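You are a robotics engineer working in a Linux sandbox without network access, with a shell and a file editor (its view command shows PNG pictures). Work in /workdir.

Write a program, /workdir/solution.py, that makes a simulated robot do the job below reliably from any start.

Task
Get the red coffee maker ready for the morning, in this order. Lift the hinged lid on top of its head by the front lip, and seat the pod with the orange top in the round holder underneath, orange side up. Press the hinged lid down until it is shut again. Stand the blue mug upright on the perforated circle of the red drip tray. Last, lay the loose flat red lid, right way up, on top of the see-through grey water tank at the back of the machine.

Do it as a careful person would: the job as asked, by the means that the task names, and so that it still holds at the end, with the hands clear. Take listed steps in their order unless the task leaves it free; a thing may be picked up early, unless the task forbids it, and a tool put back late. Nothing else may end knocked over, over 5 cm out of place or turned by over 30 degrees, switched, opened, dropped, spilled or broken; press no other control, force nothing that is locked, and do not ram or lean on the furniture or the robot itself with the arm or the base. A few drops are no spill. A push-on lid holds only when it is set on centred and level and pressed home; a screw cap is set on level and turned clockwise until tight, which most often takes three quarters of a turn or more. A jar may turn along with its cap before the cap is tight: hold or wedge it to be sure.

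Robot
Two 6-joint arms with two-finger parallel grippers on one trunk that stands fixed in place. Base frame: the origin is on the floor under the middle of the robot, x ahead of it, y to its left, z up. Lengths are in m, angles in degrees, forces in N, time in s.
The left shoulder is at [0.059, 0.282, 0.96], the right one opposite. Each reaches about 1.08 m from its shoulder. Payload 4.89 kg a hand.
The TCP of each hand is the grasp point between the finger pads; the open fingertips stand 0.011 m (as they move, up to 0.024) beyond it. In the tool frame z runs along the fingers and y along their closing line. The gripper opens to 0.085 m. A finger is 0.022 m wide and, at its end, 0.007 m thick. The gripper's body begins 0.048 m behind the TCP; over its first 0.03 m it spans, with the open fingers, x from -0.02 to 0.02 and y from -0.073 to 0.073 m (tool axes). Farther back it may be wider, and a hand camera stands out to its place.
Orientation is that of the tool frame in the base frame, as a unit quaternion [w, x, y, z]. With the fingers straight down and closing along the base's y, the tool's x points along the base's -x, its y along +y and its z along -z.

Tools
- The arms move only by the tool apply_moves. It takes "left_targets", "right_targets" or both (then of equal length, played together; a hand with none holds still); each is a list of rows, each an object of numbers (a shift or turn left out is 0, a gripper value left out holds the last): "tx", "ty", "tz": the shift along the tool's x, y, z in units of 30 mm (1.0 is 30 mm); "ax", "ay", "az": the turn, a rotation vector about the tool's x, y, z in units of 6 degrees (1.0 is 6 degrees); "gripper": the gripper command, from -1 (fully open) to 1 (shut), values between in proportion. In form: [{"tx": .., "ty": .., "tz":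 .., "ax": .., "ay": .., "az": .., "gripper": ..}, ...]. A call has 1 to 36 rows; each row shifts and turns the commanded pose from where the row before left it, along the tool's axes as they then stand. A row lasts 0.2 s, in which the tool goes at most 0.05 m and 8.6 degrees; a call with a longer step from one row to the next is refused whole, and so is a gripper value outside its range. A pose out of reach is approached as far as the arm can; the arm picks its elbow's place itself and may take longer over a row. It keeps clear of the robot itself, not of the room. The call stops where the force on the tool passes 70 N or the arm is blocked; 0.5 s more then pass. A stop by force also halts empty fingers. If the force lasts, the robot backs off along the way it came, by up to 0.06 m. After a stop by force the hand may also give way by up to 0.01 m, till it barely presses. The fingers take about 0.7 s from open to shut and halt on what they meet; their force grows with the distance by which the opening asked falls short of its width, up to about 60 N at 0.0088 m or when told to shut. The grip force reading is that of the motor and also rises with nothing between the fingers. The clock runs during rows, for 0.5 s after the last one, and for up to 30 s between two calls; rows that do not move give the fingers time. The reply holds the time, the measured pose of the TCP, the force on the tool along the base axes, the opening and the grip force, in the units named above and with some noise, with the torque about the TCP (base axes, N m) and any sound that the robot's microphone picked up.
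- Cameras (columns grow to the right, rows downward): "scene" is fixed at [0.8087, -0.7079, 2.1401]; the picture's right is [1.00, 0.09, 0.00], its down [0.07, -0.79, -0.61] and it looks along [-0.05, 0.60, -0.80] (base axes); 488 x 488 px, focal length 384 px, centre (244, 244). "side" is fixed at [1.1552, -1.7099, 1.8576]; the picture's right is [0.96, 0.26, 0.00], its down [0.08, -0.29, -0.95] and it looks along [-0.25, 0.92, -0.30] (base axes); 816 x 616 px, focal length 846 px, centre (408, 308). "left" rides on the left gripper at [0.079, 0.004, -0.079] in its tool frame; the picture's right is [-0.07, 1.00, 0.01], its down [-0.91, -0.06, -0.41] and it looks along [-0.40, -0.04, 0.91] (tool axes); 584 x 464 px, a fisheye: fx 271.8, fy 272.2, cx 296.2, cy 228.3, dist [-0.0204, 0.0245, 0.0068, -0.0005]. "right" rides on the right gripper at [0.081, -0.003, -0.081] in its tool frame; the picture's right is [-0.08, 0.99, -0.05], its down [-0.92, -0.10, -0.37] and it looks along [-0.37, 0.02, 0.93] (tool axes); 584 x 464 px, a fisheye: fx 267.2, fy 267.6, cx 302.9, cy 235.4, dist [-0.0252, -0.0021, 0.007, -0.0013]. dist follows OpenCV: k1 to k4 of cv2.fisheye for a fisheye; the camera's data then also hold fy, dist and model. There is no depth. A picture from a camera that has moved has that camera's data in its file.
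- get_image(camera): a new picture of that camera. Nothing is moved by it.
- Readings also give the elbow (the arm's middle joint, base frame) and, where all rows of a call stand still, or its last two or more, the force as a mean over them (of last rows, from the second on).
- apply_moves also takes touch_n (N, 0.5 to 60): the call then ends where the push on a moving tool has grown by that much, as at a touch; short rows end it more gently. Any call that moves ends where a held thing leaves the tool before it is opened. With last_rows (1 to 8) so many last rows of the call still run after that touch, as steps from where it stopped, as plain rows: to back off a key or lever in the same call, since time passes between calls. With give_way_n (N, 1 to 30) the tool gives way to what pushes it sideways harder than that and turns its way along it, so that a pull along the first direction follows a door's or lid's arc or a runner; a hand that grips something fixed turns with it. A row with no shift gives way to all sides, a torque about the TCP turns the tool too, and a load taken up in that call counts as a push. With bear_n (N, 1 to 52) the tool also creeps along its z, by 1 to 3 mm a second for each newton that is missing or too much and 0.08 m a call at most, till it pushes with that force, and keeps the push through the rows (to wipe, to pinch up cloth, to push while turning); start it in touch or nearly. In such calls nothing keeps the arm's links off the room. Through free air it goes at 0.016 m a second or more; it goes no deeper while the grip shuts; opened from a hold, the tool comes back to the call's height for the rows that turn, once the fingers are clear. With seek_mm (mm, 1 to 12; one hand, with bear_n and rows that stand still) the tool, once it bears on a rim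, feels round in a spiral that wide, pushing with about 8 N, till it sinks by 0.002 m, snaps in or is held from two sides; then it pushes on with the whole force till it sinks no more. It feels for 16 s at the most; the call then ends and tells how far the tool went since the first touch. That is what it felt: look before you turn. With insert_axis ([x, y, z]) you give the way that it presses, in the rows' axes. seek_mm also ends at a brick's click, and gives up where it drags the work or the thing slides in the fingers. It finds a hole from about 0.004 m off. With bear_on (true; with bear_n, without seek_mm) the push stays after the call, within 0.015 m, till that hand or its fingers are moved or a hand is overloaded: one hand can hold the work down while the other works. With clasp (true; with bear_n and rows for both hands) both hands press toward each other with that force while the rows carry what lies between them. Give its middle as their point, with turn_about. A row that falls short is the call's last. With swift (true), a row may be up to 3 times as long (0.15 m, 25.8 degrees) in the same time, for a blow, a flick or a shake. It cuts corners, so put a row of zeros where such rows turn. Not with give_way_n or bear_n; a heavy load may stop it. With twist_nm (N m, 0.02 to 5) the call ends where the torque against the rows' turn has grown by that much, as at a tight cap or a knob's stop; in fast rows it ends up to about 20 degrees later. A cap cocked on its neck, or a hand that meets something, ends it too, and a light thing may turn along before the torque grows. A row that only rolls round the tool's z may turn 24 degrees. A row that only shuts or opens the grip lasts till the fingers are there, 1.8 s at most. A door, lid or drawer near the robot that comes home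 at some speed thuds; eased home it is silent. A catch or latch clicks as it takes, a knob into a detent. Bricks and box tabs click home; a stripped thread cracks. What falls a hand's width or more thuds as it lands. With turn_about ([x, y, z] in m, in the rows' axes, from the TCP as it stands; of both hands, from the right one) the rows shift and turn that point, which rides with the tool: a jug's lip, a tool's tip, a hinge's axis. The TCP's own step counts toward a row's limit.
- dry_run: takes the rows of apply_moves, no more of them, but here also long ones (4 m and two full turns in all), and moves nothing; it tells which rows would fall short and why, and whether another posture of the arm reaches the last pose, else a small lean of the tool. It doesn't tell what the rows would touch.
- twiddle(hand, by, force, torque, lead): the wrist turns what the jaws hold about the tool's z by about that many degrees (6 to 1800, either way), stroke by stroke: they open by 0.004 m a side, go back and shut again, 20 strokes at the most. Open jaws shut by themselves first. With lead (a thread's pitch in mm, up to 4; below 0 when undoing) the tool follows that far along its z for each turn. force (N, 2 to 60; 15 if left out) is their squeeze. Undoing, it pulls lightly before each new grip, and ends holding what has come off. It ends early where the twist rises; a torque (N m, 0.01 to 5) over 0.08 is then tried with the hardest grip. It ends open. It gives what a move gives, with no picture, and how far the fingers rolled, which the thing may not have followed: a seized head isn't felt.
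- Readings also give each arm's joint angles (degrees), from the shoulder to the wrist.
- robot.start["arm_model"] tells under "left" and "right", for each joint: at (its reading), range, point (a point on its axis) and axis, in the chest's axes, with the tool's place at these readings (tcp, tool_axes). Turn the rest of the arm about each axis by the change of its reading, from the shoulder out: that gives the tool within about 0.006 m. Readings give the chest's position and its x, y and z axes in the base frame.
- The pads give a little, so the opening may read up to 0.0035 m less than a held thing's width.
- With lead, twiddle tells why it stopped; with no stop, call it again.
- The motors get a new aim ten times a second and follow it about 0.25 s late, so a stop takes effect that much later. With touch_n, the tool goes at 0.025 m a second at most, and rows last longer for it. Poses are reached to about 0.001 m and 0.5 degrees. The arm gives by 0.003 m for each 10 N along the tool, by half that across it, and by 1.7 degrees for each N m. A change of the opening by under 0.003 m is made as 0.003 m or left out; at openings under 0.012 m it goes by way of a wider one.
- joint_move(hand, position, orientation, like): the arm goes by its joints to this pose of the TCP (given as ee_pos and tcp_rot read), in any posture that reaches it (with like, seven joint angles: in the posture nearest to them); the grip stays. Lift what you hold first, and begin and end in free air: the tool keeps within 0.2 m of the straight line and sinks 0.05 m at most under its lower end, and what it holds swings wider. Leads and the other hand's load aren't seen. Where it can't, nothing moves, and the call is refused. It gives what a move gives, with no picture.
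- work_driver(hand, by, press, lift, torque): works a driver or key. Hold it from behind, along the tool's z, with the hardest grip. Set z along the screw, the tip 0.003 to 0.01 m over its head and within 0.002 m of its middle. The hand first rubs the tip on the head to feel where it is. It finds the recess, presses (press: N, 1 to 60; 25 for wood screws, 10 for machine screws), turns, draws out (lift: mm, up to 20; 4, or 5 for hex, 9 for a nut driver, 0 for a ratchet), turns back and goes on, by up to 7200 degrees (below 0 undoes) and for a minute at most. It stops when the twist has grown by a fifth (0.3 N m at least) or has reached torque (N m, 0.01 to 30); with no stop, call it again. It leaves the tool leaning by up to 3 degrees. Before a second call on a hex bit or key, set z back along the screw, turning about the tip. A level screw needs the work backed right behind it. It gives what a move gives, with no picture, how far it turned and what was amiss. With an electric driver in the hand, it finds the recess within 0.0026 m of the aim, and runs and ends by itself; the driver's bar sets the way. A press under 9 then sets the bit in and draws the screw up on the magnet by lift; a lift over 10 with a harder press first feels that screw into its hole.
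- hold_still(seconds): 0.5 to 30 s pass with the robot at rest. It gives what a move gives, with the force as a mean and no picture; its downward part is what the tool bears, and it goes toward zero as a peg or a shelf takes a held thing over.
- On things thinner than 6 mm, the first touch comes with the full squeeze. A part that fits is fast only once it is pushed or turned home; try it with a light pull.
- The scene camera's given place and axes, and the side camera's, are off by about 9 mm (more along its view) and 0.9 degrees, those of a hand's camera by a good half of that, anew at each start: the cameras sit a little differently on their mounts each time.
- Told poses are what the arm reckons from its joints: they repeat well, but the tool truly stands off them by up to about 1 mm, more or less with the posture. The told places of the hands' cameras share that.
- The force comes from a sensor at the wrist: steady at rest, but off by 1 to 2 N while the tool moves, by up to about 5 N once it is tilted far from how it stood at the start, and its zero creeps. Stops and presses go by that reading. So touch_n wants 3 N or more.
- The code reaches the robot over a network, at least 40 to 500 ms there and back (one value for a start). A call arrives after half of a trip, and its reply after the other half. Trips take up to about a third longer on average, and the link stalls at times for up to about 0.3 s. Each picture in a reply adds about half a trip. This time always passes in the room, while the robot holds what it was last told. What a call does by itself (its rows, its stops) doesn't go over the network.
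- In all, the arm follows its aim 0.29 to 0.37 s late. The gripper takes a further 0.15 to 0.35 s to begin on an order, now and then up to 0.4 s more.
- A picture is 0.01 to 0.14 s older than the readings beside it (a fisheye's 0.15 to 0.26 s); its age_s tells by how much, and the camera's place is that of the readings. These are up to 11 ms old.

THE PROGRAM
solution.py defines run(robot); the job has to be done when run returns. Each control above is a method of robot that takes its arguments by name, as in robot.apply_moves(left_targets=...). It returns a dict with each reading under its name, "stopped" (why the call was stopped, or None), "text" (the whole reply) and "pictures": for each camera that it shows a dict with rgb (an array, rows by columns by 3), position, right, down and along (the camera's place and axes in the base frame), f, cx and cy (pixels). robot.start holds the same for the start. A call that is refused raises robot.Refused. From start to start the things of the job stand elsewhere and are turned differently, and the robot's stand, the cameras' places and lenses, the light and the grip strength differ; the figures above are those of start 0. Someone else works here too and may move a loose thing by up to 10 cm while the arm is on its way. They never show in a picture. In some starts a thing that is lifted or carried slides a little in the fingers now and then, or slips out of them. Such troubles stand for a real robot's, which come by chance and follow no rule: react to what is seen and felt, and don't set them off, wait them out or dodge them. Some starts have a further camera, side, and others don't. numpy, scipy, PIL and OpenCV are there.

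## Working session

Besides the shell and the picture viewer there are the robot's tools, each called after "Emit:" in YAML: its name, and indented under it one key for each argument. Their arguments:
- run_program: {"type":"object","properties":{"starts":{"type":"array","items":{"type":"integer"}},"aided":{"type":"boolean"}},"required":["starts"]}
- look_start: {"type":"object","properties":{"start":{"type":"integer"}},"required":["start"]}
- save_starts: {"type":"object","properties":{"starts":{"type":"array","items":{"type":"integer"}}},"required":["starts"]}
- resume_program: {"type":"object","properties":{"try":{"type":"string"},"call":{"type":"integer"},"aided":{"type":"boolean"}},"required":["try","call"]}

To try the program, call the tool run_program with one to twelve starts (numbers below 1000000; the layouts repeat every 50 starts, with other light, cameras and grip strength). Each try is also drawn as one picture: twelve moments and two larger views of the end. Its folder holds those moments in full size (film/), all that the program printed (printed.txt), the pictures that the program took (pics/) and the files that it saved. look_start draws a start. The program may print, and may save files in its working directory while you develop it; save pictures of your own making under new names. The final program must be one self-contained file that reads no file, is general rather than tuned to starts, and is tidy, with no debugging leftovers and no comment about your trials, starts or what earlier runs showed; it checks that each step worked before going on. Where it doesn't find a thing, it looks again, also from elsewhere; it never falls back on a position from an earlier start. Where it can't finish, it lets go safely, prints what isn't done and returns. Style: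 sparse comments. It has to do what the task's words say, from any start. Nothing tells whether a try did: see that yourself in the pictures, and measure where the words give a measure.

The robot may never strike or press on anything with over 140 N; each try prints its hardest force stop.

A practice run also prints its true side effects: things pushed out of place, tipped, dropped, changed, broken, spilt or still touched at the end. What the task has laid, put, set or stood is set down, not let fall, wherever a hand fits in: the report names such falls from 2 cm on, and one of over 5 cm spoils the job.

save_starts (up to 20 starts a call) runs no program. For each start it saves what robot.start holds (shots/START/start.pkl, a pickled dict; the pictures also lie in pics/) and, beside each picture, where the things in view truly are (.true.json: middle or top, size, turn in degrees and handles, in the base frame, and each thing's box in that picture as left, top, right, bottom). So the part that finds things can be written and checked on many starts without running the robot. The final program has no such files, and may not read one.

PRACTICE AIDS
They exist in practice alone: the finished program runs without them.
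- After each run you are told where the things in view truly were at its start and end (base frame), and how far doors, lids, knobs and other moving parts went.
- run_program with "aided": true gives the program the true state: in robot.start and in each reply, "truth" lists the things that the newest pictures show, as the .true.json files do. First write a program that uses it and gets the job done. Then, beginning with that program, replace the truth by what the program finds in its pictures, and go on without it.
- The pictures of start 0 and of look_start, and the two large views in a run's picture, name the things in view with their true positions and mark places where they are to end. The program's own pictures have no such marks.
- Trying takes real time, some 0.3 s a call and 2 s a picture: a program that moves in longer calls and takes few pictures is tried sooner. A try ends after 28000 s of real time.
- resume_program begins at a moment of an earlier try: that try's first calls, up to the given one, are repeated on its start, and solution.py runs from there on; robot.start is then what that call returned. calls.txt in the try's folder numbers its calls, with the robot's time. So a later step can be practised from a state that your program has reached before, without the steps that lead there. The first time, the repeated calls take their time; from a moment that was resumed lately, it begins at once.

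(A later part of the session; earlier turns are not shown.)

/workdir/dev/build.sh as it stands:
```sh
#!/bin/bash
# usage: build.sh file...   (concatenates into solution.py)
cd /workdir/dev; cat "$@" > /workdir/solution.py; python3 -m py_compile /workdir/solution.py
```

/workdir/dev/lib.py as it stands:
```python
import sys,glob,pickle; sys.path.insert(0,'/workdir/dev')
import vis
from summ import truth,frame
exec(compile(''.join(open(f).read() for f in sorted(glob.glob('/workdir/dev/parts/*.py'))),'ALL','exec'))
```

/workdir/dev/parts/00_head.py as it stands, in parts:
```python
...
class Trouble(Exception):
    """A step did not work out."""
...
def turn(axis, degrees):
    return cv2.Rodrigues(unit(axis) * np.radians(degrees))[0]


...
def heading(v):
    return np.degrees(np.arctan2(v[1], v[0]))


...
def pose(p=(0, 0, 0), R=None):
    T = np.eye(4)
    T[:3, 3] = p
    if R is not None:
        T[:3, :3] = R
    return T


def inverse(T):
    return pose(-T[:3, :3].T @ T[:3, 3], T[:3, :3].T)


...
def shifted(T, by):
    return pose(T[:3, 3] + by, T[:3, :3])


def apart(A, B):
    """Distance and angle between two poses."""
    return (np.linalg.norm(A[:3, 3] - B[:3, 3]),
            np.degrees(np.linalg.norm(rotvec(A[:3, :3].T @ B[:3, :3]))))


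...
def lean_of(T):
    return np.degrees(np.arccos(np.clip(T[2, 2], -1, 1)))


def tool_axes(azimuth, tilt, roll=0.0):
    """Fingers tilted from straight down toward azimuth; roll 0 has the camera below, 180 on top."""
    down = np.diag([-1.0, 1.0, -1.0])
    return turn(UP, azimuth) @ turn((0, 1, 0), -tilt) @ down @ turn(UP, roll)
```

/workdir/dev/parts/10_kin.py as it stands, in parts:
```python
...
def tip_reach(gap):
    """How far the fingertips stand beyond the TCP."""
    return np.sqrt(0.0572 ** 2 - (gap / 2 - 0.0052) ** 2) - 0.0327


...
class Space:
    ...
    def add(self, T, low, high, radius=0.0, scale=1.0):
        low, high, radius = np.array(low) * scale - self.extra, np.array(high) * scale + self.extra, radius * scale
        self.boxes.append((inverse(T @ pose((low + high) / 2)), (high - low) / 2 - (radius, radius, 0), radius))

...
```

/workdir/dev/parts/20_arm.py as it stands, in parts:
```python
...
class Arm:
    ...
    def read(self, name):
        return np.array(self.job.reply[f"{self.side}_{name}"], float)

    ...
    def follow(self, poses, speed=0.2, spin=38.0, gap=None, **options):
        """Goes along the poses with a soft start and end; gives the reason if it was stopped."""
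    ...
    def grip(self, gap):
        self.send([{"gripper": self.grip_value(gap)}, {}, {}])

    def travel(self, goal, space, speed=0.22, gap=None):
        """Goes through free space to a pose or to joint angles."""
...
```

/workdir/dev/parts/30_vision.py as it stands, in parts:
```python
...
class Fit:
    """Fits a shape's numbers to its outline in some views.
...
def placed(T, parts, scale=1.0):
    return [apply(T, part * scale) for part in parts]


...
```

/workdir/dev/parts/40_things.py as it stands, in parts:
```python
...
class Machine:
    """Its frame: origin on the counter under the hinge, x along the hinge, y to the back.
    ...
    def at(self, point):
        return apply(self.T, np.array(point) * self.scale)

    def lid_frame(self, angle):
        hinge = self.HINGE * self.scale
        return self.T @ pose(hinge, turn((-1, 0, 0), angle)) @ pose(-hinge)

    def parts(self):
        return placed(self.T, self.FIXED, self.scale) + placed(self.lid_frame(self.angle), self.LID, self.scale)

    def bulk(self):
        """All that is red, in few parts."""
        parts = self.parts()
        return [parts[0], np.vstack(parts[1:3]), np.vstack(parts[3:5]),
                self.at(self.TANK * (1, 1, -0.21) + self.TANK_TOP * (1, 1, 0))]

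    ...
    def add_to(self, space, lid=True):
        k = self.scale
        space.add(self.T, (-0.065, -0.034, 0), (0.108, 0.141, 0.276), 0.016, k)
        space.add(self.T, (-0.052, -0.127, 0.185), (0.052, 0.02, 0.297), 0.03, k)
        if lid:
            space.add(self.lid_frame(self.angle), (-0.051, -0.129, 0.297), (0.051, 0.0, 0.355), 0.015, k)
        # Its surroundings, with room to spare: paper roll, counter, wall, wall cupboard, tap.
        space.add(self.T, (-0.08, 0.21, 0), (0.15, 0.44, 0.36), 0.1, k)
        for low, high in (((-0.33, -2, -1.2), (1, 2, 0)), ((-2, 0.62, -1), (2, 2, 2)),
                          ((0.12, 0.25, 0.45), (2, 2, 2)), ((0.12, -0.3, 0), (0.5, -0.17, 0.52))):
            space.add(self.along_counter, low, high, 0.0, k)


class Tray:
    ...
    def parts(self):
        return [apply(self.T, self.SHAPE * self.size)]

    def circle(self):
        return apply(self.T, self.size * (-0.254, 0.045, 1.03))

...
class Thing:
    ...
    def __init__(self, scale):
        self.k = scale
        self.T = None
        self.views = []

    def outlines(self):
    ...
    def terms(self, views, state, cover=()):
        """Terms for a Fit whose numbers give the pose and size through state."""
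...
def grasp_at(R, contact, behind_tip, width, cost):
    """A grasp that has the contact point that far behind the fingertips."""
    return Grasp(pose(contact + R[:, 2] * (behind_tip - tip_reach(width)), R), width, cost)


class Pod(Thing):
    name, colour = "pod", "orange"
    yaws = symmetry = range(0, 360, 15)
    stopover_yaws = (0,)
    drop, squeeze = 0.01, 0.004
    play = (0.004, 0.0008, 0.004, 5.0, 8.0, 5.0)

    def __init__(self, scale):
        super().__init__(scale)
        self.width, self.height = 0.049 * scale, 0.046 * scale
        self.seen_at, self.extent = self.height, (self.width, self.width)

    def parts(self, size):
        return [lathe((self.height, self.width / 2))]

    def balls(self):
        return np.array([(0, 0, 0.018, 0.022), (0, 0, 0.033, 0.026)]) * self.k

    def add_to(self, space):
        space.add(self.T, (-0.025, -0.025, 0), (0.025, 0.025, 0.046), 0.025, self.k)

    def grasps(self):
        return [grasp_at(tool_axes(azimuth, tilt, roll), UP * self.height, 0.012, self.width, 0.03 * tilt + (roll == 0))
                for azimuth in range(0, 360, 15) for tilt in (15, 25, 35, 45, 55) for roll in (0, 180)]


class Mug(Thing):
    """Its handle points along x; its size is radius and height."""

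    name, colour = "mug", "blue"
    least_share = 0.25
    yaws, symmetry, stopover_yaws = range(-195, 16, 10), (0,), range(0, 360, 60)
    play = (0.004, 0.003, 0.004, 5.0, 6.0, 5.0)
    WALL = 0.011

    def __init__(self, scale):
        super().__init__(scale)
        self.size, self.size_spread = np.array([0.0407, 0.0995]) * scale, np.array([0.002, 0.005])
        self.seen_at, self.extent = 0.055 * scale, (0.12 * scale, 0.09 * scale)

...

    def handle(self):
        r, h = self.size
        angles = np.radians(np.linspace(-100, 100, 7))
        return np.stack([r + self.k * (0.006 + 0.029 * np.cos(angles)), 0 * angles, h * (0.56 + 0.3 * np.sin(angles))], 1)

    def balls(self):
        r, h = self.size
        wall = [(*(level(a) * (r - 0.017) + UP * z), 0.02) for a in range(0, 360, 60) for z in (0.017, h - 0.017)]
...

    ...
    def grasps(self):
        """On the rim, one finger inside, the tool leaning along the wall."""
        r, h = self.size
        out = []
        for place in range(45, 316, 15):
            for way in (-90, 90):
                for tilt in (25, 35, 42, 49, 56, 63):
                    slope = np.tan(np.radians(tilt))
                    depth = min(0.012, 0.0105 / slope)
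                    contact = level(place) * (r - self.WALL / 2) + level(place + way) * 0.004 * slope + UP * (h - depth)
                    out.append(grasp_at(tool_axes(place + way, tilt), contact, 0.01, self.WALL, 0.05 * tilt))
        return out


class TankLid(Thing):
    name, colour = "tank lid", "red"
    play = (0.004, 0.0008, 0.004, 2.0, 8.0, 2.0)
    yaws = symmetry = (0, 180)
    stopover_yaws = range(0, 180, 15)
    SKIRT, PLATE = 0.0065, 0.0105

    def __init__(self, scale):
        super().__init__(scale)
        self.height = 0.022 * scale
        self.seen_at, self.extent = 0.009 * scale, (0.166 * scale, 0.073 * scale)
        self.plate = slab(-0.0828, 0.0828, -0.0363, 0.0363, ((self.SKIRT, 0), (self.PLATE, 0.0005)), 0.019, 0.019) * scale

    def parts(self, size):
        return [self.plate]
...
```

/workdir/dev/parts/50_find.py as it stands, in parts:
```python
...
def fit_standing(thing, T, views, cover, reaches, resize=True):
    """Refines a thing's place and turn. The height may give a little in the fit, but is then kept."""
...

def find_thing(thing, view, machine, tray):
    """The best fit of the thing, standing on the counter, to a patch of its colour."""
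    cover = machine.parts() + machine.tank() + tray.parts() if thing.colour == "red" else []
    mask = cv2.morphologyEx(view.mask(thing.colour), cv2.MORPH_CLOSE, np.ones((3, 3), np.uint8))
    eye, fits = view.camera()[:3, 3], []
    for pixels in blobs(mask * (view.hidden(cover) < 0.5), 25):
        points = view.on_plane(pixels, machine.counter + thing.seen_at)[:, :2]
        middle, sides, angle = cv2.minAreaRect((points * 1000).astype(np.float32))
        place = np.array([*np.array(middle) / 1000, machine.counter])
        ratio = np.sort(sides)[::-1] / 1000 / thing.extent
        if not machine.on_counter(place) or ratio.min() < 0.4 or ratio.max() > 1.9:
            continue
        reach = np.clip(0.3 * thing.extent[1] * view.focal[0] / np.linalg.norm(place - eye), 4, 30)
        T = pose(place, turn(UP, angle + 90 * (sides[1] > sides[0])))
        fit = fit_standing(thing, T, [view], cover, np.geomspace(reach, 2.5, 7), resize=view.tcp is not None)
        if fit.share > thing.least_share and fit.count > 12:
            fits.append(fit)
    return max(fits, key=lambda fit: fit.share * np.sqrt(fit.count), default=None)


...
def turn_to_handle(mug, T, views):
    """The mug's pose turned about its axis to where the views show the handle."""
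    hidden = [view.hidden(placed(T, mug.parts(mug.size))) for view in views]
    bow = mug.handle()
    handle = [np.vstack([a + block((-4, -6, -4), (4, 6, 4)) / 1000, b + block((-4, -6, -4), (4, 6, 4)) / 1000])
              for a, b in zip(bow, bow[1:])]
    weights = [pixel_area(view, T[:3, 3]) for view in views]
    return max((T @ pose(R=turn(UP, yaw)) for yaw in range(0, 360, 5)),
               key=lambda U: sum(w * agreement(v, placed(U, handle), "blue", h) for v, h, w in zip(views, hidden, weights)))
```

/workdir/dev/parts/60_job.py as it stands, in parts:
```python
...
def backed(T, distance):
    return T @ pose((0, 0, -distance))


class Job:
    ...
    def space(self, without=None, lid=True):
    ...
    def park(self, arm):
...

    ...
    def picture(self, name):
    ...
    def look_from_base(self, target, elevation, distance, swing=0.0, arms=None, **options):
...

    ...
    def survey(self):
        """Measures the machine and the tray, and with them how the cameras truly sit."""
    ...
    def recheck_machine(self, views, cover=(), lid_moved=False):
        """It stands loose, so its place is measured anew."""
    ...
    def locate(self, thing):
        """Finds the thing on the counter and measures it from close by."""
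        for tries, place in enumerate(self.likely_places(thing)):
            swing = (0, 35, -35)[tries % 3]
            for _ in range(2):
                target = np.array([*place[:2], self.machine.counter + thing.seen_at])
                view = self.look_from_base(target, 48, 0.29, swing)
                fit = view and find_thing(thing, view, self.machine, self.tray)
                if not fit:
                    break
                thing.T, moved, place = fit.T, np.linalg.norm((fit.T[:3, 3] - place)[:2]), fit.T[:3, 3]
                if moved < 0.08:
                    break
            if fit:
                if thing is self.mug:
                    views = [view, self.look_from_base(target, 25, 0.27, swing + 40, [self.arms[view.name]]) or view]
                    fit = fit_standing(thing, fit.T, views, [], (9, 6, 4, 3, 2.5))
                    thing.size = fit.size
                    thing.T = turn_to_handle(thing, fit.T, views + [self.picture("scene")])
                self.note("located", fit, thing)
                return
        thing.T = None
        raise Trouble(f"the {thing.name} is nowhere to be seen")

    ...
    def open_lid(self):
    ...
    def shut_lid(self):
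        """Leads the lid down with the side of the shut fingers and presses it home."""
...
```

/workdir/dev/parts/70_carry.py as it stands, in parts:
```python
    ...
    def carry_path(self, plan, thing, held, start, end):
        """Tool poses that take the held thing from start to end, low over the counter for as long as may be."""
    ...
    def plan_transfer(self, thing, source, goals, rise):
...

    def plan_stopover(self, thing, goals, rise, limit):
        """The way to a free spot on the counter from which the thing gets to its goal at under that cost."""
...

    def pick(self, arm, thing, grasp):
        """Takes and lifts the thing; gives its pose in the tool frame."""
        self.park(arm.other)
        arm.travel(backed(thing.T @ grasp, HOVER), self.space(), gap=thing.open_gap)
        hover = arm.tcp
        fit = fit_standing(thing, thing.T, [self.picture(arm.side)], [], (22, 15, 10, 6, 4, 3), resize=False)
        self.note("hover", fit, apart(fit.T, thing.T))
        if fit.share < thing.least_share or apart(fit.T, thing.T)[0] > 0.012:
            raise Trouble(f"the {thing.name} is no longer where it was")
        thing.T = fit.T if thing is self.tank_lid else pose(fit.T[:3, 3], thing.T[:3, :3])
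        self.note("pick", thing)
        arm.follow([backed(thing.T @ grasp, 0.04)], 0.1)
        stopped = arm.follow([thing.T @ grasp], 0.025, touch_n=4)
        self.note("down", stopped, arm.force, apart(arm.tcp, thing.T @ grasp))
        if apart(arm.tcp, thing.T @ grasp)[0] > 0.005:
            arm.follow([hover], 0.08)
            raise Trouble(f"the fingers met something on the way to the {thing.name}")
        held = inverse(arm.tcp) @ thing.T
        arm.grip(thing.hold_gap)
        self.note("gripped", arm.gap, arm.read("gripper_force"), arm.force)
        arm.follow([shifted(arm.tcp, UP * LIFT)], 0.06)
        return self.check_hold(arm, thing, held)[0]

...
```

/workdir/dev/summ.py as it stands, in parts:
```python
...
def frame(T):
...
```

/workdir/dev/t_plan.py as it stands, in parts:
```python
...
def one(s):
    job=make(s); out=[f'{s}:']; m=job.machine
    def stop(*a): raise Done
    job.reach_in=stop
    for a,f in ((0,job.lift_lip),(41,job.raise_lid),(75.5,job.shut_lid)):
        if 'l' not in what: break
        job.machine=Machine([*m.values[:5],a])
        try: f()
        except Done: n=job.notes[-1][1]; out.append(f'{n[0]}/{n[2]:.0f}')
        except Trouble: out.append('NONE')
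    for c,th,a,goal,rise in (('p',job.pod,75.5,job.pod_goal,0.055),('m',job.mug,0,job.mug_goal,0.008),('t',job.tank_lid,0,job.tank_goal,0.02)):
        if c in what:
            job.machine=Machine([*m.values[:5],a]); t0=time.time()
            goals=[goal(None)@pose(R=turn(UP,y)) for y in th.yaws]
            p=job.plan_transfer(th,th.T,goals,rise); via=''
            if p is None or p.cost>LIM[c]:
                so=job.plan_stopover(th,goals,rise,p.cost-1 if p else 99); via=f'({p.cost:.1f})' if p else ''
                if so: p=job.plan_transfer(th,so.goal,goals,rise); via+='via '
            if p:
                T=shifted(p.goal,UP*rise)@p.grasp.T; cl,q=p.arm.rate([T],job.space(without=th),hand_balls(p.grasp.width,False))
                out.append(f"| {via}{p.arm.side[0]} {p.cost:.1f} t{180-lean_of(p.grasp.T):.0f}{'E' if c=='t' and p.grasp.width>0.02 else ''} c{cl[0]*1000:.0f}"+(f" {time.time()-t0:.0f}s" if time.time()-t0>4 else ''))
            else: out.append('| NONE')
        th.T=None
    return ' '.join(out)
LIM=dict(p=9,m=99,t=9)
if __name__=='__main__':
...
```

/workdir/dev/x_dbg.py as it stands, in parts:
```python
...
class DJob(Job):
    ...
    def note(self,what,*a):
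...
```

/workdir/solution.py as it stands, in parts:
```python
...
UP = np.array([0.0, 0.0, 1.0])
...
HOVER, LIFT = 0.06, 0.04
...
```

View /workdir/dev/m1.png

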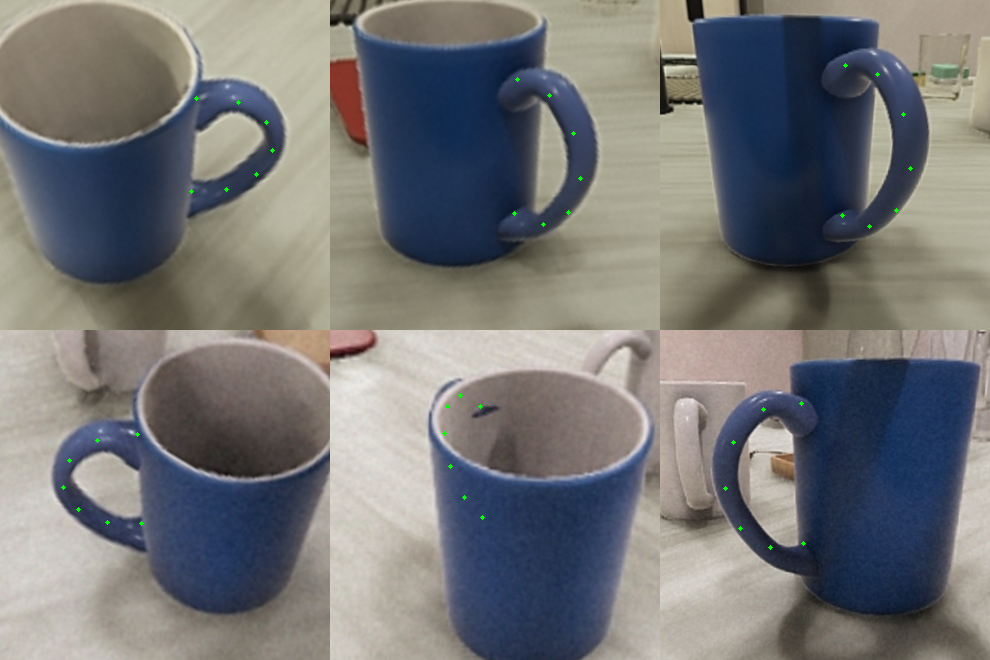

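```bash
cd /workdir/dev; python3 - <<'E'
p='parts/40_things.py'; s=open(p).read()
s=s.replace('''            space.add(self.lid_frame(self.angle), (-0.051, -0.129, 0.297), (0.051, 0.0, 0.355), 0.015, k)
''','''            for back, top in ((0.0, 0.327), (-0.025, 0.34), (-0.06, 0.356)):
                space.add(self.lid_frame(self.angle), (-0.051, -0.129, 0.297), (0.051, back, top), 0.012, k)
''')
old=s[s.index('    def handle(self):'):s.index('    def balls(self):\n        r, h')]
s=s.replace(old,'''    def handle(self, angles=(-100, -67, -33, 0, 33, 67, 100)):
        (r, h), a = self.size, np.radians(angles)
        return np.stack([r + self.k * (0.006 + 0.029 * np.cos(a)), 0 * a, h * (0.55 + 0.3 * np.sin(a))], -1)

''')
s=s.replace('''        """On the rim, one finger inside, the tool leaning along the wall."""
        r, h = self.size
        out = []
''','''        """On the handle, or on the rim with one finger inside and the tool leaning along the wall."""
        r, h = self.size
        out = [grasp_at(tool_axes(180, tilt, 180), self.handle(100 - tilt), 0.015, 0.0125, 0.5 + abs(tilt - 55) / 20)
               for tilt in (45, 55, 65, 75)]
''')
s=s.replace("for tilt in (25, 35, 42, 49, 56, 63):","for tilt in (20, 35, 42, 49, 56):")
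s=s.replace("yaws, symmetry, stopover_yaws = range(-195, 16, 10), (0,), range(0, 360, 60)","yaws, symmetry, stopover_yaws = range(-195, 16, 10), (0,), range(0, 360, 45)\n    rise = 0.01")
s=s.replace("    drop, squeeze = 0.01, 0.004\n","    rise, drop, squeeze = 0.055, 0.01, 0.004\n")
s=s.replace("    SKIRT, PLATE = 0.0065, 0.0105\n","    rise = 0.02\n    SKIRT, PLATE = 0.0065, 0.0105\n")
s=s.replace("        self.views = []\n","")
open(p,'w').write(s)

p='parts/50_find.py'; s=open(p).read()
s=s.replace('''def find_thing(''','''def fit_pose(thing, T, views, cover, about, play, reaches=(25, 18, 12, 8, 5, 4, 3)):
    """Refines a thing's whole pose; play is how far it may shift and turn in the frame about."""
    def state(v):
        return about @ pose(v[:3], cv2.Rodrigues(np.radians(v[3:]))[0]) @ inverse(about) @ T, thing.size

    fit = Fit(thing.terms(views, state, cover), np.zeros(6), play, reaches)
    fit.T = state(fit.values)[0]
    return fit


def find_thing(''')
s=s.replace("for yaw in range(0, 360, 5)),","for yaw in range(0, 360, 3)),")
open(p,'w').write(s)

p='parts/60_job.py'; s=open(p).read()
s=s.replace('''                    views = [view, self.look_from_base(target, 25, 0.27, swing + 40, [self.arms[view.name]]) or view]
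''','''                    views = [view] + [self.look_from_base(target, elevation, 0.28, swing + 35, [self.arms[view.name]]) or view
                                      for elevation in (25, 78)]
''')
open(p,'w').write(s)

p='parts/70_carry.py'; s=open(p).read()
s=s[:s.index('    def pick(')]+'''    def pick(self, plan, thing, height):
        """Takes and lifts the thing; gives its pose in the tool frame."""
        arm, grasp = plan.arm, plan.grasp
        self.park(arm.other)
        arm.travel(backed(thing.T @ grasp.T, HOVER), self.space(), gap=grasp.width + WIDER)
        hover, view = arm.tcp, self.picture(arm.side)
        fit = fit_standing(thing, thing.T, [view], self.cover_for(thing), (22, 15, 10, 6, 4, 3), resize=False)
        self.note("hover", fit, apart(fit.T, thing.T))
        if fit.share < 0.7 * thing.least_share or apart(fit.T, thing.T)[0] > 0.012:
            raise Trouble(f"the {thing.name} is no longer where it was")
        thing.T = fit.T if thing is self.tank_lid else pose(fit.T[:3, 3], thing.T[:3, :3])
        self.note("pick", thing)
        stopped = arm.follow([backed(thing.T @ grasp.T, 0.045), thing.T @ grasp.T], 0.025, touch_n=4)
        self.note("down", stopped, arm.force, apart(arm.tcp, thing.T @ grasp.T))
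        if apart(arm.tcp, thing.T @ grasp.T)[0] > 0.005:
            arm.follow([hover], 0.08)
            raise Trouble(f"the fingers met something on the way to the {thing.name}")
        held = inverse(arm.tcp) @ thing.T
        arm.grip(grasp.width - thing.squeeze)
        self.note("gripped", arm.gap, arm.read("gripper_force"), arm.force)
        arm.follow([shifted(arm.tcp, UP * height)], 0.06)
        return self.check_hold(plan, thing, held)[0]

    def cover_for(self, thing):
        """What can't be told from the thing by its colour."""
        return self.machine.parts() + self.machine.bulk() + self.tray.parts() if thing.colour == "red" else []

    def check_hold(self, plan, thing, held):
        """The thing's pose in the tool frame as a new picture shows it, and that picture."""
        arm = plan.arm
        view, pinch = self.picture(arm.side), arm.tcp @ pose((0, 0, tip_reach(plan.grasp.width) - 0.01))
        fit = fit_pose(thing, arm.tcp @ held, [view], self.cover_for(thing), pinch, thing.play)
        self.note("hold", fit, fit.values, arm.gap, arm.read("gripper_force"), arm.force, (thing, fit.T))
        if fit.share < 0.6 * thing.least_share or arm.gap < 0.001:
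            self.release(plan)
            raise Trouble(f"the {thing.name} is not in the hand")
        thing.T = fit.T
        return inverse(arm.tcp) @ fit.T, view

    def lower(self, arm, thing, goal, held, rise):
        """Lowers the thing until it bears."""
        arm.follow([shifted(goal, UP * rise) @ inverse(held)], 0.06)
        stopped = arm.follow([shifted(goal, UP * (thing.drop + 0.005)) @ inverse(held)], 0.02, touch_n=4)
        if not stopped:
            stopped = arm.follow([shifted(goal, UP * (thing.drop - 0.004)) @ inverse(held)], 0.005, touch_n=3)
        thing.T = arm.tcp @ held
        self.note("lowered", stopped, arm.force, thing.T[:3, 3] - goal[:3, 3], thing)

    def release(self, plan):
        plan.arm.grip(plan.grasp.width + 0.7 * WIDER)
        plan.arm.follow([backed(plan.arm.tcp, HOVER)], 0.06)

    def transfer(self, thing, goal_now):
        """Takes the thing to goal_now(view), or to a stopover if no good grasp leads there.

        Gives the arm if it was the goal.
        """
        goal = goal_now(None)
        goals = [goal @ pose(R=turn(UP, yaw)) for yaw in thing.yaws]
        direct = self.plan_transfer(thing, thing.T, goals, thing.rise)
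        plan = direct
        if direct is None or direct.cost > 5.5:
            plan = self.plan_stopover(thing, goals, thing.rise, direct.cost - 2 if direct else np.inf) or direct
        if plan is None:
            raise Trouble(f"no grasp takes the {thing.name} to its place")
        self.note("plan", thing.name, plan.cost, plan.arm.side, plan is not direct, 180 - lean_of(plan.grasp.T), plan.grasp.width)
        arm, source, rise = plan.arm, thing.T, thing.rise if plan is direct else LIFT
        held = self.pick(plan, thing, LIFT)
        path = self.carry_path(plan, thing, held, thing.T, shifted(plan.goal, UP * rise))
        if path is None:
            self.lower(arm, thing, source, held, LIFT)
            self.release(plan)
            raise Trouble(f"there is no free way for the {thing.name}")
        self.note("carried", arm.follow(path, 0.15, 30))
        held, view = self.check_hold(plan, thing, held)
        self.lower(arm, thing, goal_now(view) @ inverse(goal) @ plan.goal if plan is direct else plan.goal, held, rise)
        self.release(plan)
        return arm if plan is direct else None

    def pod_goal(self, view):
        if view is not None:
            self.recheck_machine([view], placed(self.pod.T, self.pod.parts(None)))
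        return pose(self.machine.at(Machine.HOLDER), self.machine.T[:3, :3])

    def mug_goal(self, view):
        return pose(self.tray.circle(), self.machine.T[:3, :3])

    def tank_goal(self, view):
        return pose(self.machine.at(Machine.TANK_TOP - UP * TankLid.SKIRT), self.machine.T[:3, :3])

    def inspect(self, thing, goal, arm):
        """The thing's pose at its goal, seen from three sides; None if it isn't there."""
        target, views = goal[:3, 3] + UP * thing.seen_at, [self.picture(arm.side)]
        for swing, elevation in thing.sights:
            views.append(self.look_from_base(target, elevation, 0.24, swing, [arm]))
        T = pose(goal[:3, 3], turn(UP, heading(thing.T[:, 0])))
        fit = fit_pose(thing, T, list(filter(None, views)), self.cover_for(thing), pose(target), (0.01, 0.01, 0.005, 6, 6, 6))
        self.note("inspect", fit, (fit.T[:3, 3] - goal[:3, 3]) * 1000, (thing, fit.T))
        return fit.T if fit.share > 0.6 * thing.least_share else None

    def bring(self, thing, goal_now):
        for _ in range(6):
            try:
                self.locate(thing)
                arm = self.transfer(thing, goal_now)
                if arm and self.inspect(thing, goal_now(None), arm) is not None:
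                    return
            except Trouble as trouble:
                self.note("TROUBLE", str(trouble))
        raise Trouble(f"the {thing.name} is not in its place")

    def work(self):
        self.survey()
        self.open_lid()
        self.bring(self.pod, self.pod_goal)
        self.shut_lid()
        self.bring(self.mug, self.mug_goal)
        self.bring(self.tank_lid, self.tank_goal)
        for arm in self.arms.values():
            self.park(arm)
'''
open(p,'w').write(s)
p='parts/40_things.py'; s=open(p).read()
s=s.replace("    rise, drop, squeeze = 0.055, 0.01, 0.004\n","    rise, drop, squeeze = 0.055, 0.01, 0.004\n    sights = ((15, 32),)\n")
s=s.replace("    rise = 0.01\n","    rise = 0.01\n    sights = ((20, 15),)\n")
s=s.replace("    rise = 0.02\n","    rise = 0.02\n    sights = ((-30, 12), (-10, 35))\n")
open(p,'w').write(s)
E
sed -i 's/LIM=dict(p=9,m=99,t=9)/LIM=dict(p=5.5,m=5.5,t=5.5)/; s/p.cost-1 if/p.cost-2 if/; s/mug_goal,0.008/mug_goal,0.01/; s/{.E. if c==.t. and p.grasp.width>0.02 else ..}/ w{p.grasp.width*1000:.0f}/' t_plan.py; time OMP_NUM_THREADS=1 python3 t_plan.py mt | paste - - | cut -c1-200
```

```text
0: | via l 0.9 t55 w12 c24 5s | via l 2.5 t57 w8 c36	1: | r 1.4 t55 w12 c50 | via l 1.1 t24 w8 c51
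2: | r 1.5 t55 w12 c35 | l 1.8 t12 w7 c45	3: | r 2.8 t45 w12 c19 | via l 1.6 t42 w7 c45
4: | l 0.9 t55 w12 c55 | (5.8)via l 1.4 t24 w8 c35 6s	5: | r 1.1 t55 w12 c47 | via l 1.8 t42 w7 c45
6: | l 2.8 t55 w12 c18 | via l 1.4 t34 w8 c49	7: | r 1.1 t55 w12 c47 | (6.7)via l 1.1 t24 w7 c45
8: | r 1.1 t55 w12 c44 | via l 1.4 t34 w7 c47	9: | r 1.4 t55 w12 c64 | l 5.4 t57 w8 c36
10: | r 2.0 t45 w12 c23 | via l 1.6 t34 w8 c49	11: | via l 0.7 t55 w12 c45 7s | l 3.0 t24 w7 c47
12: | r 1.1 t55 w12 c33 | (6.8)r 6.8 t42 w39 c23	13: | r 4.2 t42 w11 c10 | via l 1.4 t34 w8 c49
14: | r 1.2 t55 w12 c61 | via l 1.6 t42 w8 c45	15: | via r 0.8 t55 w12 c31 7s | NONE
16: | r 1.3 t55 w12 c52 | via l 0.7 t12 w7 c45	17: | l 0.9 t55 w12 c22 | l 3.0 t24 w7 c47
18: | r 1.6 t55 w12 c58 | via l 1.6 t42 w8 c45	19: | r 5.1 t49 w11 c9 | via l 1.7 t42 w8 c45
20: | (6.6)via l 0.9 t55 w12 c25 5s | (6.6)via l 1.7 t42 w8 c45	21: | l 1.2 t55 w12 c15 | via l 1.7 t42 w8 c45
22: | r 1.3 t55 w12 c71 | via l 1.9 t50 w8 c40	23: | r 2.0 t55 w12 c30 | via l 1.6 t42 w7 c45
24: | r 4.5 t42 w11 c10 | via l 1.6 t42 w8 c45	25: | r 2.9 t45 w12 c39 | l 5.1 t24 w8 c53
26: | (7.3)via r 1.0 t55 w12 c53 5s | via l 1.6 t42 w8 c45	27: | r 1.2 t55 w12 c55 | l 5.5 t42 w36 c36
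28: | r 5.0 t56 w11 c9 | via l 1.6 t42 w8 c45	29: | l 1.8 t55 w12 c20 | via l 1.9 t50 w8 c40
30: | r 1.8 t45 w12 c43 | via l 1.4 t34 w8 c49	31: | r 3.5 t42 w11 c14 | via l 1.6 t42 w8 c45
32: | r 1.1 t55 w12 c58 | via l 1.4 t34 w7 c46	33: | l 0.9 t55 w12 c50 | via l 1.7 t42 w8 c45
34: | via l 0.7 t55 w12 c47 5s | via l 2.7 t57 w8 c36	35: | r 1.1 t55 w12 c59 | via l 1.6 t42 w7 c45
36: | r 1.1 t55 w12 c49 | via l 1.1 t24 w7 c45	37: | r 1.1 t55 w12 c40 | via l 1.6 t42 w8 c45
38: | r 2.7 t45 w12 c24 | l 3.9 t42 w37 c36	39: | r 2.9 t45 w12 c35 | via l 1.6 t42 w8 c45
40: | r 5.2 t56 w11 c10 | via l 1.1 t24 w8 c51	41: | r 2.8 t45 w12 c36 | (5.6)via l 1.6 t42 w8 c45
42: | via l 1.0 t55 w12 c23 5s | via l 1.7 t42 w8 c45	43: | r 1.1 t55 w12 c62 | via l 2.0 t50 w8 c40
44: | r 2.9 t55 w12 c20 | via l 1.9 t50 w8 c40	45: | r 1.3 t55 w12 c27 | via l 1.1 t24 w8 c50
46: | r 1.4 t55 w12 c32 | via l 1.0 t24 w7 c46	47: | r 1.3 t55 w12 c33 | via l 2.0 t42 w8 c45
48: | r 1.2 t55 w12 c43 | via l 1.1 t24 w7 c46	49: | r 4.0 t49 w11 c12 | (7.7)via l 1.1 t24 w8 c52
real	1m29.051s
user	2m39.657s
sys	0m1.883s
```

```bash
cd /workdir/dev; sed -i "s/print(traceback.format_exc()\[-700:\]); job.note('CRASH',traceback.format_exc().strip().split('\\\\n')\[-1\])/print(traceback.format_exc()[-90:]); print(traceback.format_exc()[-700:],file=job.logf,flush=True)/" x_dbg.py; tail -n 4 x_dbg.py; ./build.sh parts/*.py x_dbg.py
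```

```text
        job.work()
    except Exception:
        print(traceback.format_exc()[-90:]); print(traceback.format_exc()[-700:],file=job.logf,flush=True)
    pickle.dump(dict(shots=job.shots,mounts=job.mounts),open('shots.pkl','wb'))
```

Emit:
run_program:
  starts: [1,3,12,21]
  aided: true

```text
start 1: the program ran to its end; ended at 437 s after 209 calls; force stops 0; side effects: mug tipped; drip tray was pushed out of place; brewer was pushed out of place; picture: runs/010_start1/film.png
truly, at the start (base frame, m): coffee maker lid middle [0.8, 0.362, 1.223], turned to -0.0 degrees (shut 0.0, open 80.0); mild coffee pod middle [0.698, 0.029, 0.928], turned -19.0 degrees; pod holder top [0.794, 0.346, 1.16], turned -19.0 degrees; mug middle [0.713, -0.389, 0.952], turned -152.0 degrees; drip tray top [0.786, 0.32, 0.939], turned -14.0 degrees; water tank lid middle [0.88, -0.013, 0.916], turned -114.0 degrees; coffee maker water tank middle [0.873, 0.506, 1.068], turned 161.0 degrees
truly, at the end (base frame, m): coffee maker lid middle [0.815, 0.429, 1.223], turned to 0.2 degrees (shut 0.0, open 80.0); mild coffee pod middle [0.806, 0.413, 1.182], turned -20.0 degrees; pod holder top [0.808, 0.413, 1.16], turned -25.0 degrees; mug middle [0.731, 0.303, 0.937], turned -24.0 degrees; drip tray top [0.807, 0.405, 0.939], turned -25.0 degrees; water tank lid middle [0.88, -0.013, 0.916], turned -114.0 degrees; coffee maker water tank middle [0.902, 0.563, 1.068], turned 155.0 degrees; coffee maker drip tray middle [0.824, 0.394, 0.922], turned -25.0 degrees; eight ounce brew button middle [0.895, 0.419, 1.066], slid to -0.0 (shut 0.0, open 0.002); six ounce brew button middle [0.895, 0.419, 1.033], slid to -0.0 (shut 0.0, open 0.002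); coffee maker power button middle [0.895, 0.419, 0.996], slid to -0.0 (shut 0.0, open 0.002); pod coffee maker middle [0.863, 0.48, 1.052], turned -25.0 degrees; tap lever middle [1.013, 0.247, 0.965], turned to 0.0 degrees (shut 0.0, open 55.0)
truly, parts that move: coffee maker lid turns from 0 (shut) to 80 (open) degrees: -0 at the start, -0 to 76.3 on the way, 0.2 at the end; eight ounce brew button slides from 0 (shut) to 2 (open) mm: -0 at the start, -0 to -0 on the way, -0 at the end; six ounce brew button slides from 0 (shut) to 2 (open) mm: -0 at the start, -0 to -0 on the way, -0 at the end; coffee maker power button slides from 0 (shut) to 2 (open) mm: -0 at the start, -0 to -0 on the way, -0 at the end; tap lever turns from 0 (shut) to 55 (open) degrees: 0 at the start, 0 to 0 on the way, 0 at the end; tap spout turns from 0 (shut) to -60 (open) degrees: 0 at the start, 0 to 0 on the way, 0 at the end
(f"the {thing.name} is not in its place")
<run_path>.Trouble: the mug is not in its place

start 3: the program ran to its end; ended at 159 s after 64 calls; force stops 0; side effects: none; picture: runs/010_start3/film.png
truly, at the start (base frame, m): coffee maker lid middle [0.865, 0.152, 1.221], turned to -0.0 degrees (shut 0.0, open 80.0); mild coffee pod middle [0.772, -0.064, 0.944], turned -103.0 degrees; pod holder top [0.857, 0.138, 1.162], turned -31.0 degrees; mug middle [0.606, -0.477, 0.97], turned 37.0 degrees; drip tray top [0.843, 0.116, 0.957], turned -28.0 degrees; water tank lid middle [0.864, -0.128, 0.933], turned 71.0 degrees; coffee maker water tank middle [0.96, 0.27, 1.075], turned 149.0 degrees
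truly, at the end (base frame, m): coffee maker lid middle [0.868, 0.147, 1.221], turned to -0.0 degrees (shut 0.0, open 80.0); mild coffee pod middle [0.772, -0.064, 0.944], turned -103.0 degrees; pod holder top [0.86, 0.133, 1.162], turned -30.0 degrees; mug middle [0.606, -0.477, 0.97], turned 37.0 degrees; drip tray top [0.843, 0.116, 0.957], turned -28.0 degrees; water tank lid middle [0.864, -0.128, 0.933], turned 71.0 degrees; coffee maker water tank middle [0.959, 0.267, 1.075], turned 150.0 degrees; pod coffee maker middle [0.916, 0.191, 1.06], turned -30.0 degrees; eight ounce brew button middle [0.942, 0.131, 1.074], slid to -0.0 (shut 0.0, open 0.002); six ounce brew button middle [0.942, 0.131, 1.043], slid to -0.0 (shut 0.0, open 0.002); coffee maker power button middle [0.942, 0.131, 1.008], slid to -0.0 (shut 0.0, open 0.002); coffee maker drip tray middle [0.859, 0.105, 0.94], turned -28.0 degrees
truly, parts that move: coffee maker lid turns from 0 (shut) to 80 (open) degrees: -0 at the start, -0 to -0 on the way, -0 at the end; eight ounce brew button slides from 0 (shut) to 2 (open) mm: -0 at the start, -0 to -0 on the way, -0 at the end; six ounce brew button slides from 0 (shut) to 2 (open) mm: -0 at the start, -0 to -0 on the way, -0 at the end; coffee maker power button slides from 0 (shut) to 2 (open) mm: -0 at the start, -0 to -0 on the way, -0 at the end; tap lever turns from 0 (shut) to 55 (open) degrees: 0 at the start, 0 to 0 on the way, 0 at the end; tap spout turns from 0 (shut) to -60 (open) degrees: 0 at the start, 0 to 0 on the way, 0 at the end
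 Trouble("the hinged lid does not open")
<run_path>.Trouble: the hinged lid does not open

start 12: the program ran to its end; ended at 254 s after 108 calls; force stops 0; side effects: none; picture: runs/010_start12/film.png
truly, at the start (base frame, m): coffee maker lid middle [0.755, -0.405, 1.331], turned to -0.0 degrees (shut 0.0, open 80.0); mild coffee pod middle [0.517, -0.451, 1.037], turned -134.0 degrees; pod holder top [0.739, -0.411, 1.269], turned -68.0 degrees; mug middle [0.272, -0.825, 1.068], turned 33.0 degrees; drip tray top [0.707, -0.416, 1.053], turned -58.0 degrees; water tank lid middle [0.537, -0.64, 1.026], turned 110.0 degrees; coffee maker water tank middle [0.911, -0.365, 1.177], turned 112.0 degrees; mug middle [0.382, -0.921, 1.064], turned 107.0 degrees; decaf coffee pod middle [0.227, -1.049, 1.043], turned -11.0 degrees; pod tray middle [0.245, -1.072, 1.025], turned -51.0 degrees; dark coffee pod middle [0.189, -1.092, 1.043], turned -43.0 degrees; decaf coffee pod middle [0.264, -1.095, 1.043], turned 109.0 degrees; dark coffee pod middle [0.232, -1.132, 1.043], turned 77.0 degrees
truly, at the end (base frame, m): coffee maker lid middle [0.755, -0.405, 1.331], turned to 0.3 degrees (shut 0.0, open 80.0); mild coffee pod middle [0.739, -0.411, 1.291], turned -171.0 degrees; mug middle [0.699, -0.396, 1.107], turned 118.0 degrees; drip tray top [0.707, -0.416, 1.053], turned -58.0 degrees; water tank lid middle [0.909, -0.365, 1.288], turned 112.0 degrees; coffee maker water tank middle [0.911, -0.365, 1.177], turned 112.0 degrees
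truly, parts that move: coffee maker lid turns from 0 (shut) to 80 (open) degrees: -0 at the start, -0 to 75.8 on the way, 0.3 at the end; eight ounce brew button slides from 0 (shut) to 2 (open) mm: -0 at the start, -0 to -0 on the way, -0 at the end; tap spout turns from 0 (shut) to -60 (open) degrees: 0 at the start, 0 to 0 on the way, 0 at the end; six ounce brew button slides from 0 (shut) to 2 (open) mm: -0 at the start, -0 to -0 on the way, -0 at the end; tap lever turns from 0 (shut) to 55 (open) degrees: 0 at the start, 0 to 0 on the way, 0 at the end; coffee maker power button slides from 0 (shut) to 2 (open) mm: -0 at the start, -0 to -0 on the way, -0 at the end; drying rack link turns from 0 (shut) to 85 (open) degrees: -0 at the start, -0 to -0 on the way, -0 at the end; drying rack link turns from 0 (shut) to 85 (open) degrees: 0 at the start, 0 to 0 on the way, 0 at the end

start 21: the program ran to its end; ended at 108 s after 52 calls; force stops 0; side effects: none; picture: runs/010_start21/film.png
truly, at the start (base frame, m): coffee maker lid middle [0.795, 0.251, 1.361], turned to -0.0 degrees (shut 0.0, open 80.0); mild coffee pod middle [0.694, -0.062, 1.054], turned -128.0 degrees; mug middle [0.578, -0.273, 1.085], turned 83.0 degrees; drip tray top [0.776, 0.197, 1.07], turned -8.0 degrees; water tank lid middle [0.849, -0.085, 1.042], turned -32.0 degrees; coffee maker water tank middle [0.88, 0.395, 1.2], turned 157.0 degrees; pod coffee maker middle [0.842, 0.306, 1.183], turned -23.0 degrees; coffee maker drip tray middle [0.797, 0.191, 1.05], turned -8.0 degrees; eight ounce brew button middle [0.878, 0.244, 1.198], slid to -0.0 (shut 0.0, open 0.002); six ounce brew button middle [0.878, 0.244, 1.164], slid to -0.0 (shut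 0.0, open 0.002); coffee maker power button middle [0.878, 0.244, 1.125], slid to -0.0 (shut 0.0, open 0.002); mug middle [0.901, -0.404, 1.083], turned 152.0 degrees
truly, at the end (base frame, m): coffee maker lid middle [0.776, 0.252, 1.363], turned to 2.4 degrees (shut 0.0, open 80.0); mild coffee pod middle [0.694, -0.062, 1.054], turned -128.0 degrees; pod holder top [0.767, 0.235, 1.295], turned -29.0 degrees; mug middle [0.578, -0.273, 1.085], turned 83.0 degrees; drip tray top [0.772, 0.192, 1.07], turned -12.0 degrees; water tank lid middle [0.849, -0.085, 1.042], turned -32.0 degrees; coffee maker water tank middle [0.875, 0.386, 1.2], turned 151.0 degrees; pod coffee maker middle [0.828, 0.301, 1.183], turned -29.0 degrees; eight ounce brew button middle [0.858, 0.235, 1.198], slid to -0.0 (shut 0.0, open 0.002); six ounce brew button middle [0.858, 0.235, 1.164], slid to -0.0 (shut 0.0, open 0.002); coffee maker power button middle [0.858, 0.235, 1.125], slid to -0.0 (shut 0.0, open 0.002); coffee maker drip tray middle [0.793, 0.185, 1.051], turned -12.0 degrees
truly, parts that move: coffee maker lid turns from 0 (shut) to 80 (open) degrees: -0 at the start, -0 to 2.5 on the way, 2.4 at the end; eight ounce brew button slides from 0 (shut) to 2 (open) mm: -0 at the start, -0 to -0 on the way, -0 at the end; six ounce brew button slides from 0 (shut) to 2 (open) mm: -0 at the start, -0 to -0 on the way, -0 at the end; coffee maker power button slides from 0 (shut) to 2 (open) mm: -0 at the start, -0 to -0 on the way, -0 at the end; tap lever turns from 0 (shut) to 55 (open) degrees: 0 at the start, 0 to 0 on the way, 0 at the end; tap spout turns from 0 (shut) to -60 (open) degrees: 0 at the start, 0 to 0 on the way, 0 at the end
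 Trouble("the hinged lid does not open")
<run_path>.Trouble: the hinged lid does not open
```

```bash
cd /workdir/runs; for s in 3 21; do echo == $s; head -n 14 010_start$s/log.txt | grep -v sweep| cut -c1-170; done; echo == 1; grep -v "recheck fit\|sweep" 010_start1/log.txt | head -n 36 | cut -c1-190; echo == 12;  tail -n 22 010_start12/log.txt | cut -c1-190
```

```text
== 3
[14 p7 35s] survey fit 0.59/685 angle 0.2 /-0.0 err [-0.7 -0.2 -0.5] yaw 0.2 z0 0.2 circle [-0.4  0.4 -0.3]
[16 p7 45s] in [-0.1 -1.2 3.2] [0.0009 0.232 ]
[17 p7 47s] pinched 0.0121 [ 1.7 -0.3 5.1]
[18 p7 50s] pulled 0.0121 [ 1.2 -4.3 -5.9] [0.0008 0.0006 0.0023]
[20 p7 54s] swept TOUCH [-0.7 -2.8 0.4]
[24 p9 61s] recheck fit 0.58/190 angle 0.2 /-0.0 err [-0.5 -0.3 -0.5] yaw -0.3
[26 p9 69s] in [ 0.6 -1. 3. ] [0.0004 0.1261]
[27 p9 71s] pinched 0.0121 [-0.1 -0.9 3.1]
[28 p9 74s] pulled 0.0121 [ 1.7 -4.2 -6. ] [0.0014 0.0019 0.002 ]
[30 p9 79s] swept TOUCH [-0.9 -1.4 1.3]
[34 p11 85s] recheck fit 0.55/181 angle 0.1 /-0.0 err [-0.3 -0.2 -0.5] yaw -0.3
== 21
[14 p7 30s] survey fit 0.57/786 angle 0.1 /-0.0 err [-0.7  0.3  0.9] yaw 0.2 z0 1.5 circle [ 0.1  1.  -0.1]
[16 p7 40s] in [ 0.8 0.2 -1. ] [0.0005 0.2585]
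[17 p7 42s] pinched 0.0131 [-0.8 -0.6 -0.8]
[18 p7 44s] pulled 0.0131 [ 0.5 1.6 -14.7] [0.0001 0.002 0.0025]
[20 p7 48s] swept TOUCH [ 1.5 -2.4 -4. ]
[24 p9 54s] recheck fit 0.66/217 angle 0.2 /-0.0 err [ 0.2 -0.7  0.9] yaw -0.7
[26 p9 60s] in [ 0.9 -0.4 -1. ] [0.0003 0.0348]
[27 p9 62s] pinched 0.0131 [ 0. -0.3 -0.9]
[28 p9 65s] pulled 0.0131 [ -0.3 -1.7 -11.7] [0.0009 0.0014 0.0021]
[30 p9 69s] swept TOUCH [-0.7 -1.9 -9.3]
[34 p11 74s] recheck fit 0.66/221 angle 2.6 /2.5 err [1.7 0.6 0.9] yaw -0.0
== 1
[14 p7 31s] survey fit 0.60/722 angle 0.4 /-0.0 err [0.8 0.  0.4] yaw -0.2 z0 2.4 circle [ 0.3  0.6 -0.7]
[16 p7 40s] in [ 0.3 0.9 -0.7] [0.0006 0.1844]
[17 p7 42s] pinched 0.0128 [ 0.3 1.6 -0.4]
[18 p7 44s] pulled 0.0128 [ 0.1 5. -6.2] [0. 0.003 0.0101]
[20 p7 52s] swept None [ 1.1 -0.3 -0.5]
[26 p9 68s] in [ 0.4 1.5 -1.6] [0.001 0.1106]
[34 p13 82s] located fit 1.00/37 pod err [-1.3  1.9  2. ] yaw 0.0 lean 0.0/0
[34 p13 82s] plan pod 1.7943 left False 15.0 0.0482
[36 p14 87s] hover fit 1.00/63 [0.0025 0.0697]
[36 p14 87s] pick pod err [-0.8 -0.6  2. ] yaw 0.0 lean 0.0/0
[37 p14 91s] down None [ 0.3 0.6 -0.1] [0.0011 0.1159]
[38 p14 94s] gripped 0.048 19.6 [0.5 0.4 0.1]
[40 p15 96s] hold fit 1.00/59 [ 0.0009 -0.0003 -0.0003 -0.6303 -0.5056 -0.1033] 0.048 19.8 [0.3 0.5 0. ] pod err [-1.5 -0.9  2.6] yaw 0.0 lean 0.8/0
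[41 p15 103s] carried None
[42 p16 103s] hold fit 0.73/43 [-0.0007 0.0001 0.0011 0.5722 -0.0555 0.0503] 0.048 19.7 [ 0.2 0. -0.1] pod err [-1.1 -1.1  1.3] yaw 0.0 lean 0.6/1
[42 p16 103s] recheck failed fit 0.39/63 angle 78.0 /76.3 err [ 0.5 -0.4  0.4] yaw -0.2
[45 p16 111s] lowered TOUCH [0.1 0.5 0.6] [-0.0007 -0.0001 0.0078] pod err [-0.2 -0.9  1.7] yaw 0.0 lean 0.1/1
[50 p18 118s] inspect fit 0.55/58 [-1.5537 0.3457 -1.143 ] pod err [-0.2  0.3 -0.3] yaw 0.0 lean 3.0/0
[52 p18 125s] in [ 2.3 1.9 -1.1] [0.0008 0.0891]
[55 p18 138s] pressed TOUCH [2.5 3.7 0.9] 0.0056
[61 p20 150s] in [ 1. 0.9 -1.2] [0.0015 0.1112]
[63 p20 155s] SOUND heard: click
[63 p20 155s] pressed TOUCH [1.4 2.2 0.3] 0.0014
[76 p27 175s] located fit 0.29/143 mug err [-3.1 -2.7  1.4] yaw -1.4 lean 0.0/0 size [-1.4 -1.9]
[76 p27 175s] plan mug 1.3826 right False 55.0 0.0125
[78 p28 181s] hover fit 0.17/37 [0.002 0.3845]
[78 p28 181s] TROUBLE the mug is no longer where it was
[86 p33 189s] located fit 0.25/124 mug err [-6.3 -3.1  2.1] yaw -2.0 lean 0.0/0 size [-3.  -0.7]
[86 p33 189s] plan mug 1.3918 right False 55.0 0.0125
[88 p34 193s] hover fit 0.20/43 [0.0017 0.3666]
[88 p34 193s] pick mug err [-6.  -1.4  2.1] yaw -2.0 lean 0.0/0 size [-3.  -0.7]
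[89 p34 197s] down None [ 0.4 1.8 -0.4] [0.0012 0.3307]
[90 p34 199s] gripped 0.0144 20.5 [0.5 2. 0.1]
[92 p35 202s] hold fit 0.28/88 [ 0.0017 0.0001 0.0028 -2.6855 8.8955 -2.7567] 0.0144 21.1 [ 0.5 2. -3.4] mug err [ 1.7 -1.2  8.9] yaw -0.3 lean 9.3/1 size [-3.  -0.7]
[93 p35 208s] carried None
[94 p36 208s] hold fit 0.31/82 [ 0.0014 -0.0008 -0.0086 -0.203 -18.7876 1.6068] 0.0144 20.5 [ -1.7 -10.2 15.9] mug err [-0.2 -1.2  5.9] yaw 0.4 lean 17.4/21 size [-3.  -0.7]
== 12
[69 p25 165s] located fit 0.22/119 mug err [ 1.7 -0.1 -0. ] yaw -2.2 lean 0.0/0 size [ 0.  -2.1]
[69 p25 165s] plan mug 1.1629 right False 55.0 0.0125
[71 p26 170s] hover fit 0.33/72 [0.0003 4.0287]
[71 p26 170s] pick mug err [ 2.  -0.1 -0. ] yaw -2.2 lean 0.0/0 size [ 0.  -2.1]
[72 p26 174s] down None [ 2.2 -0.6 0.2] [0.0011 0.2244]
[73 p26 176s] gripped 0.0141 29.3 [ 2.4 -0.8 0.2]
[75 p27 178s] hold fit 0.29/90 [0.0013 0.0004 0.0031 0.8444 8.8749 0.109 ] 0.0141 30.4 [ 2.1 -0.5 -2.8] mug err [-4.3 -2.7  6.1] yaw 0.4 lean 8.9/0 size [ 0.  -2.1]
[76 p27 183s] carried None
[77 p28 183s] hold fit 0.23/73 [-0.0005 0.0001 0.0015 -0.102 0.0754 0.1075] 0.0141 29.5 [-1.3 0.9 4.1] mug err [ 2.9 -5.8  3.6] yaw 0.7 lean 1.0/7 size [ 0.  -2.1]
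[80 p28 190s] lowered TOUCH [-0.2 0.8 1.6] [ 0.0002 0.0009 -0.0016] mug err [-0.3 -1.5 -3.3] yaw -0.6 lean 0.3/0 size [ 0.  -2.1]
[85 p30 198s] inspect fit 0.36/151 [-4.4582 0.4361 2.7815] mug err [-3.7 -0.6  0.8] yaw 0.7 lean 2.2/0 size [ 0.  -2.1]
[88 p32 201s] located fit 1.00/110 tank lid err [-0.6 -0.1  0.9] yaw 0.3 lean 0.0/0
[88 p32 201s] plan tank lid 6.7156 right False 42.0 0.0394
[91 p33 214s] hover fit 1.00/154 [0.0008 0.1533]
[91 p33 214s] pick tank lid err [ 0.3 -0.2  0.9] yaw 0.5 lean 0.0/0
[92 p33 218s] down None [-1.4 1.6 0.9] [0.0005 0.2737]
[93 p33 220s] gripped 0.041 29.6 [-1.6 1.8 1. ]
[95 p34 222s] hold fit 1.00/149 [ 0.0014 0.0002 0.001 -0.7574 -2.5737 -0.3518] 0.041 29.6 [-1.5 2.2 0.2] tank lid err [1.1 0.3 1.3] yaw 0.3 lean 2.6/0
[96 p34 231s] carried None
[97 p35 231s] hold fit 0.98/118 [-0.0007 0. 0. -0.0589 0.756 0.0632] 0.041 29.6 [-1.7 2.5 0.6] tank lid err [ 0.9 -0.1  0.7] yaw 0.2 lean 0.9/3
[100 p35 237s] lowered TOUCH [-1.6 1.9 1.7] [-0.0002 0.0001 0.0029] tank lid err [ 0.7 -0.1  0.5] yaw 0.2 lean 0.1/2
[107 p38 250s] inspect fit 0.79/262 [-0.2349 -0.2794 0.4374] tank lid err [ 0.5 -0.5 -0. ] yaw 0.3 lean 0.9/0
```

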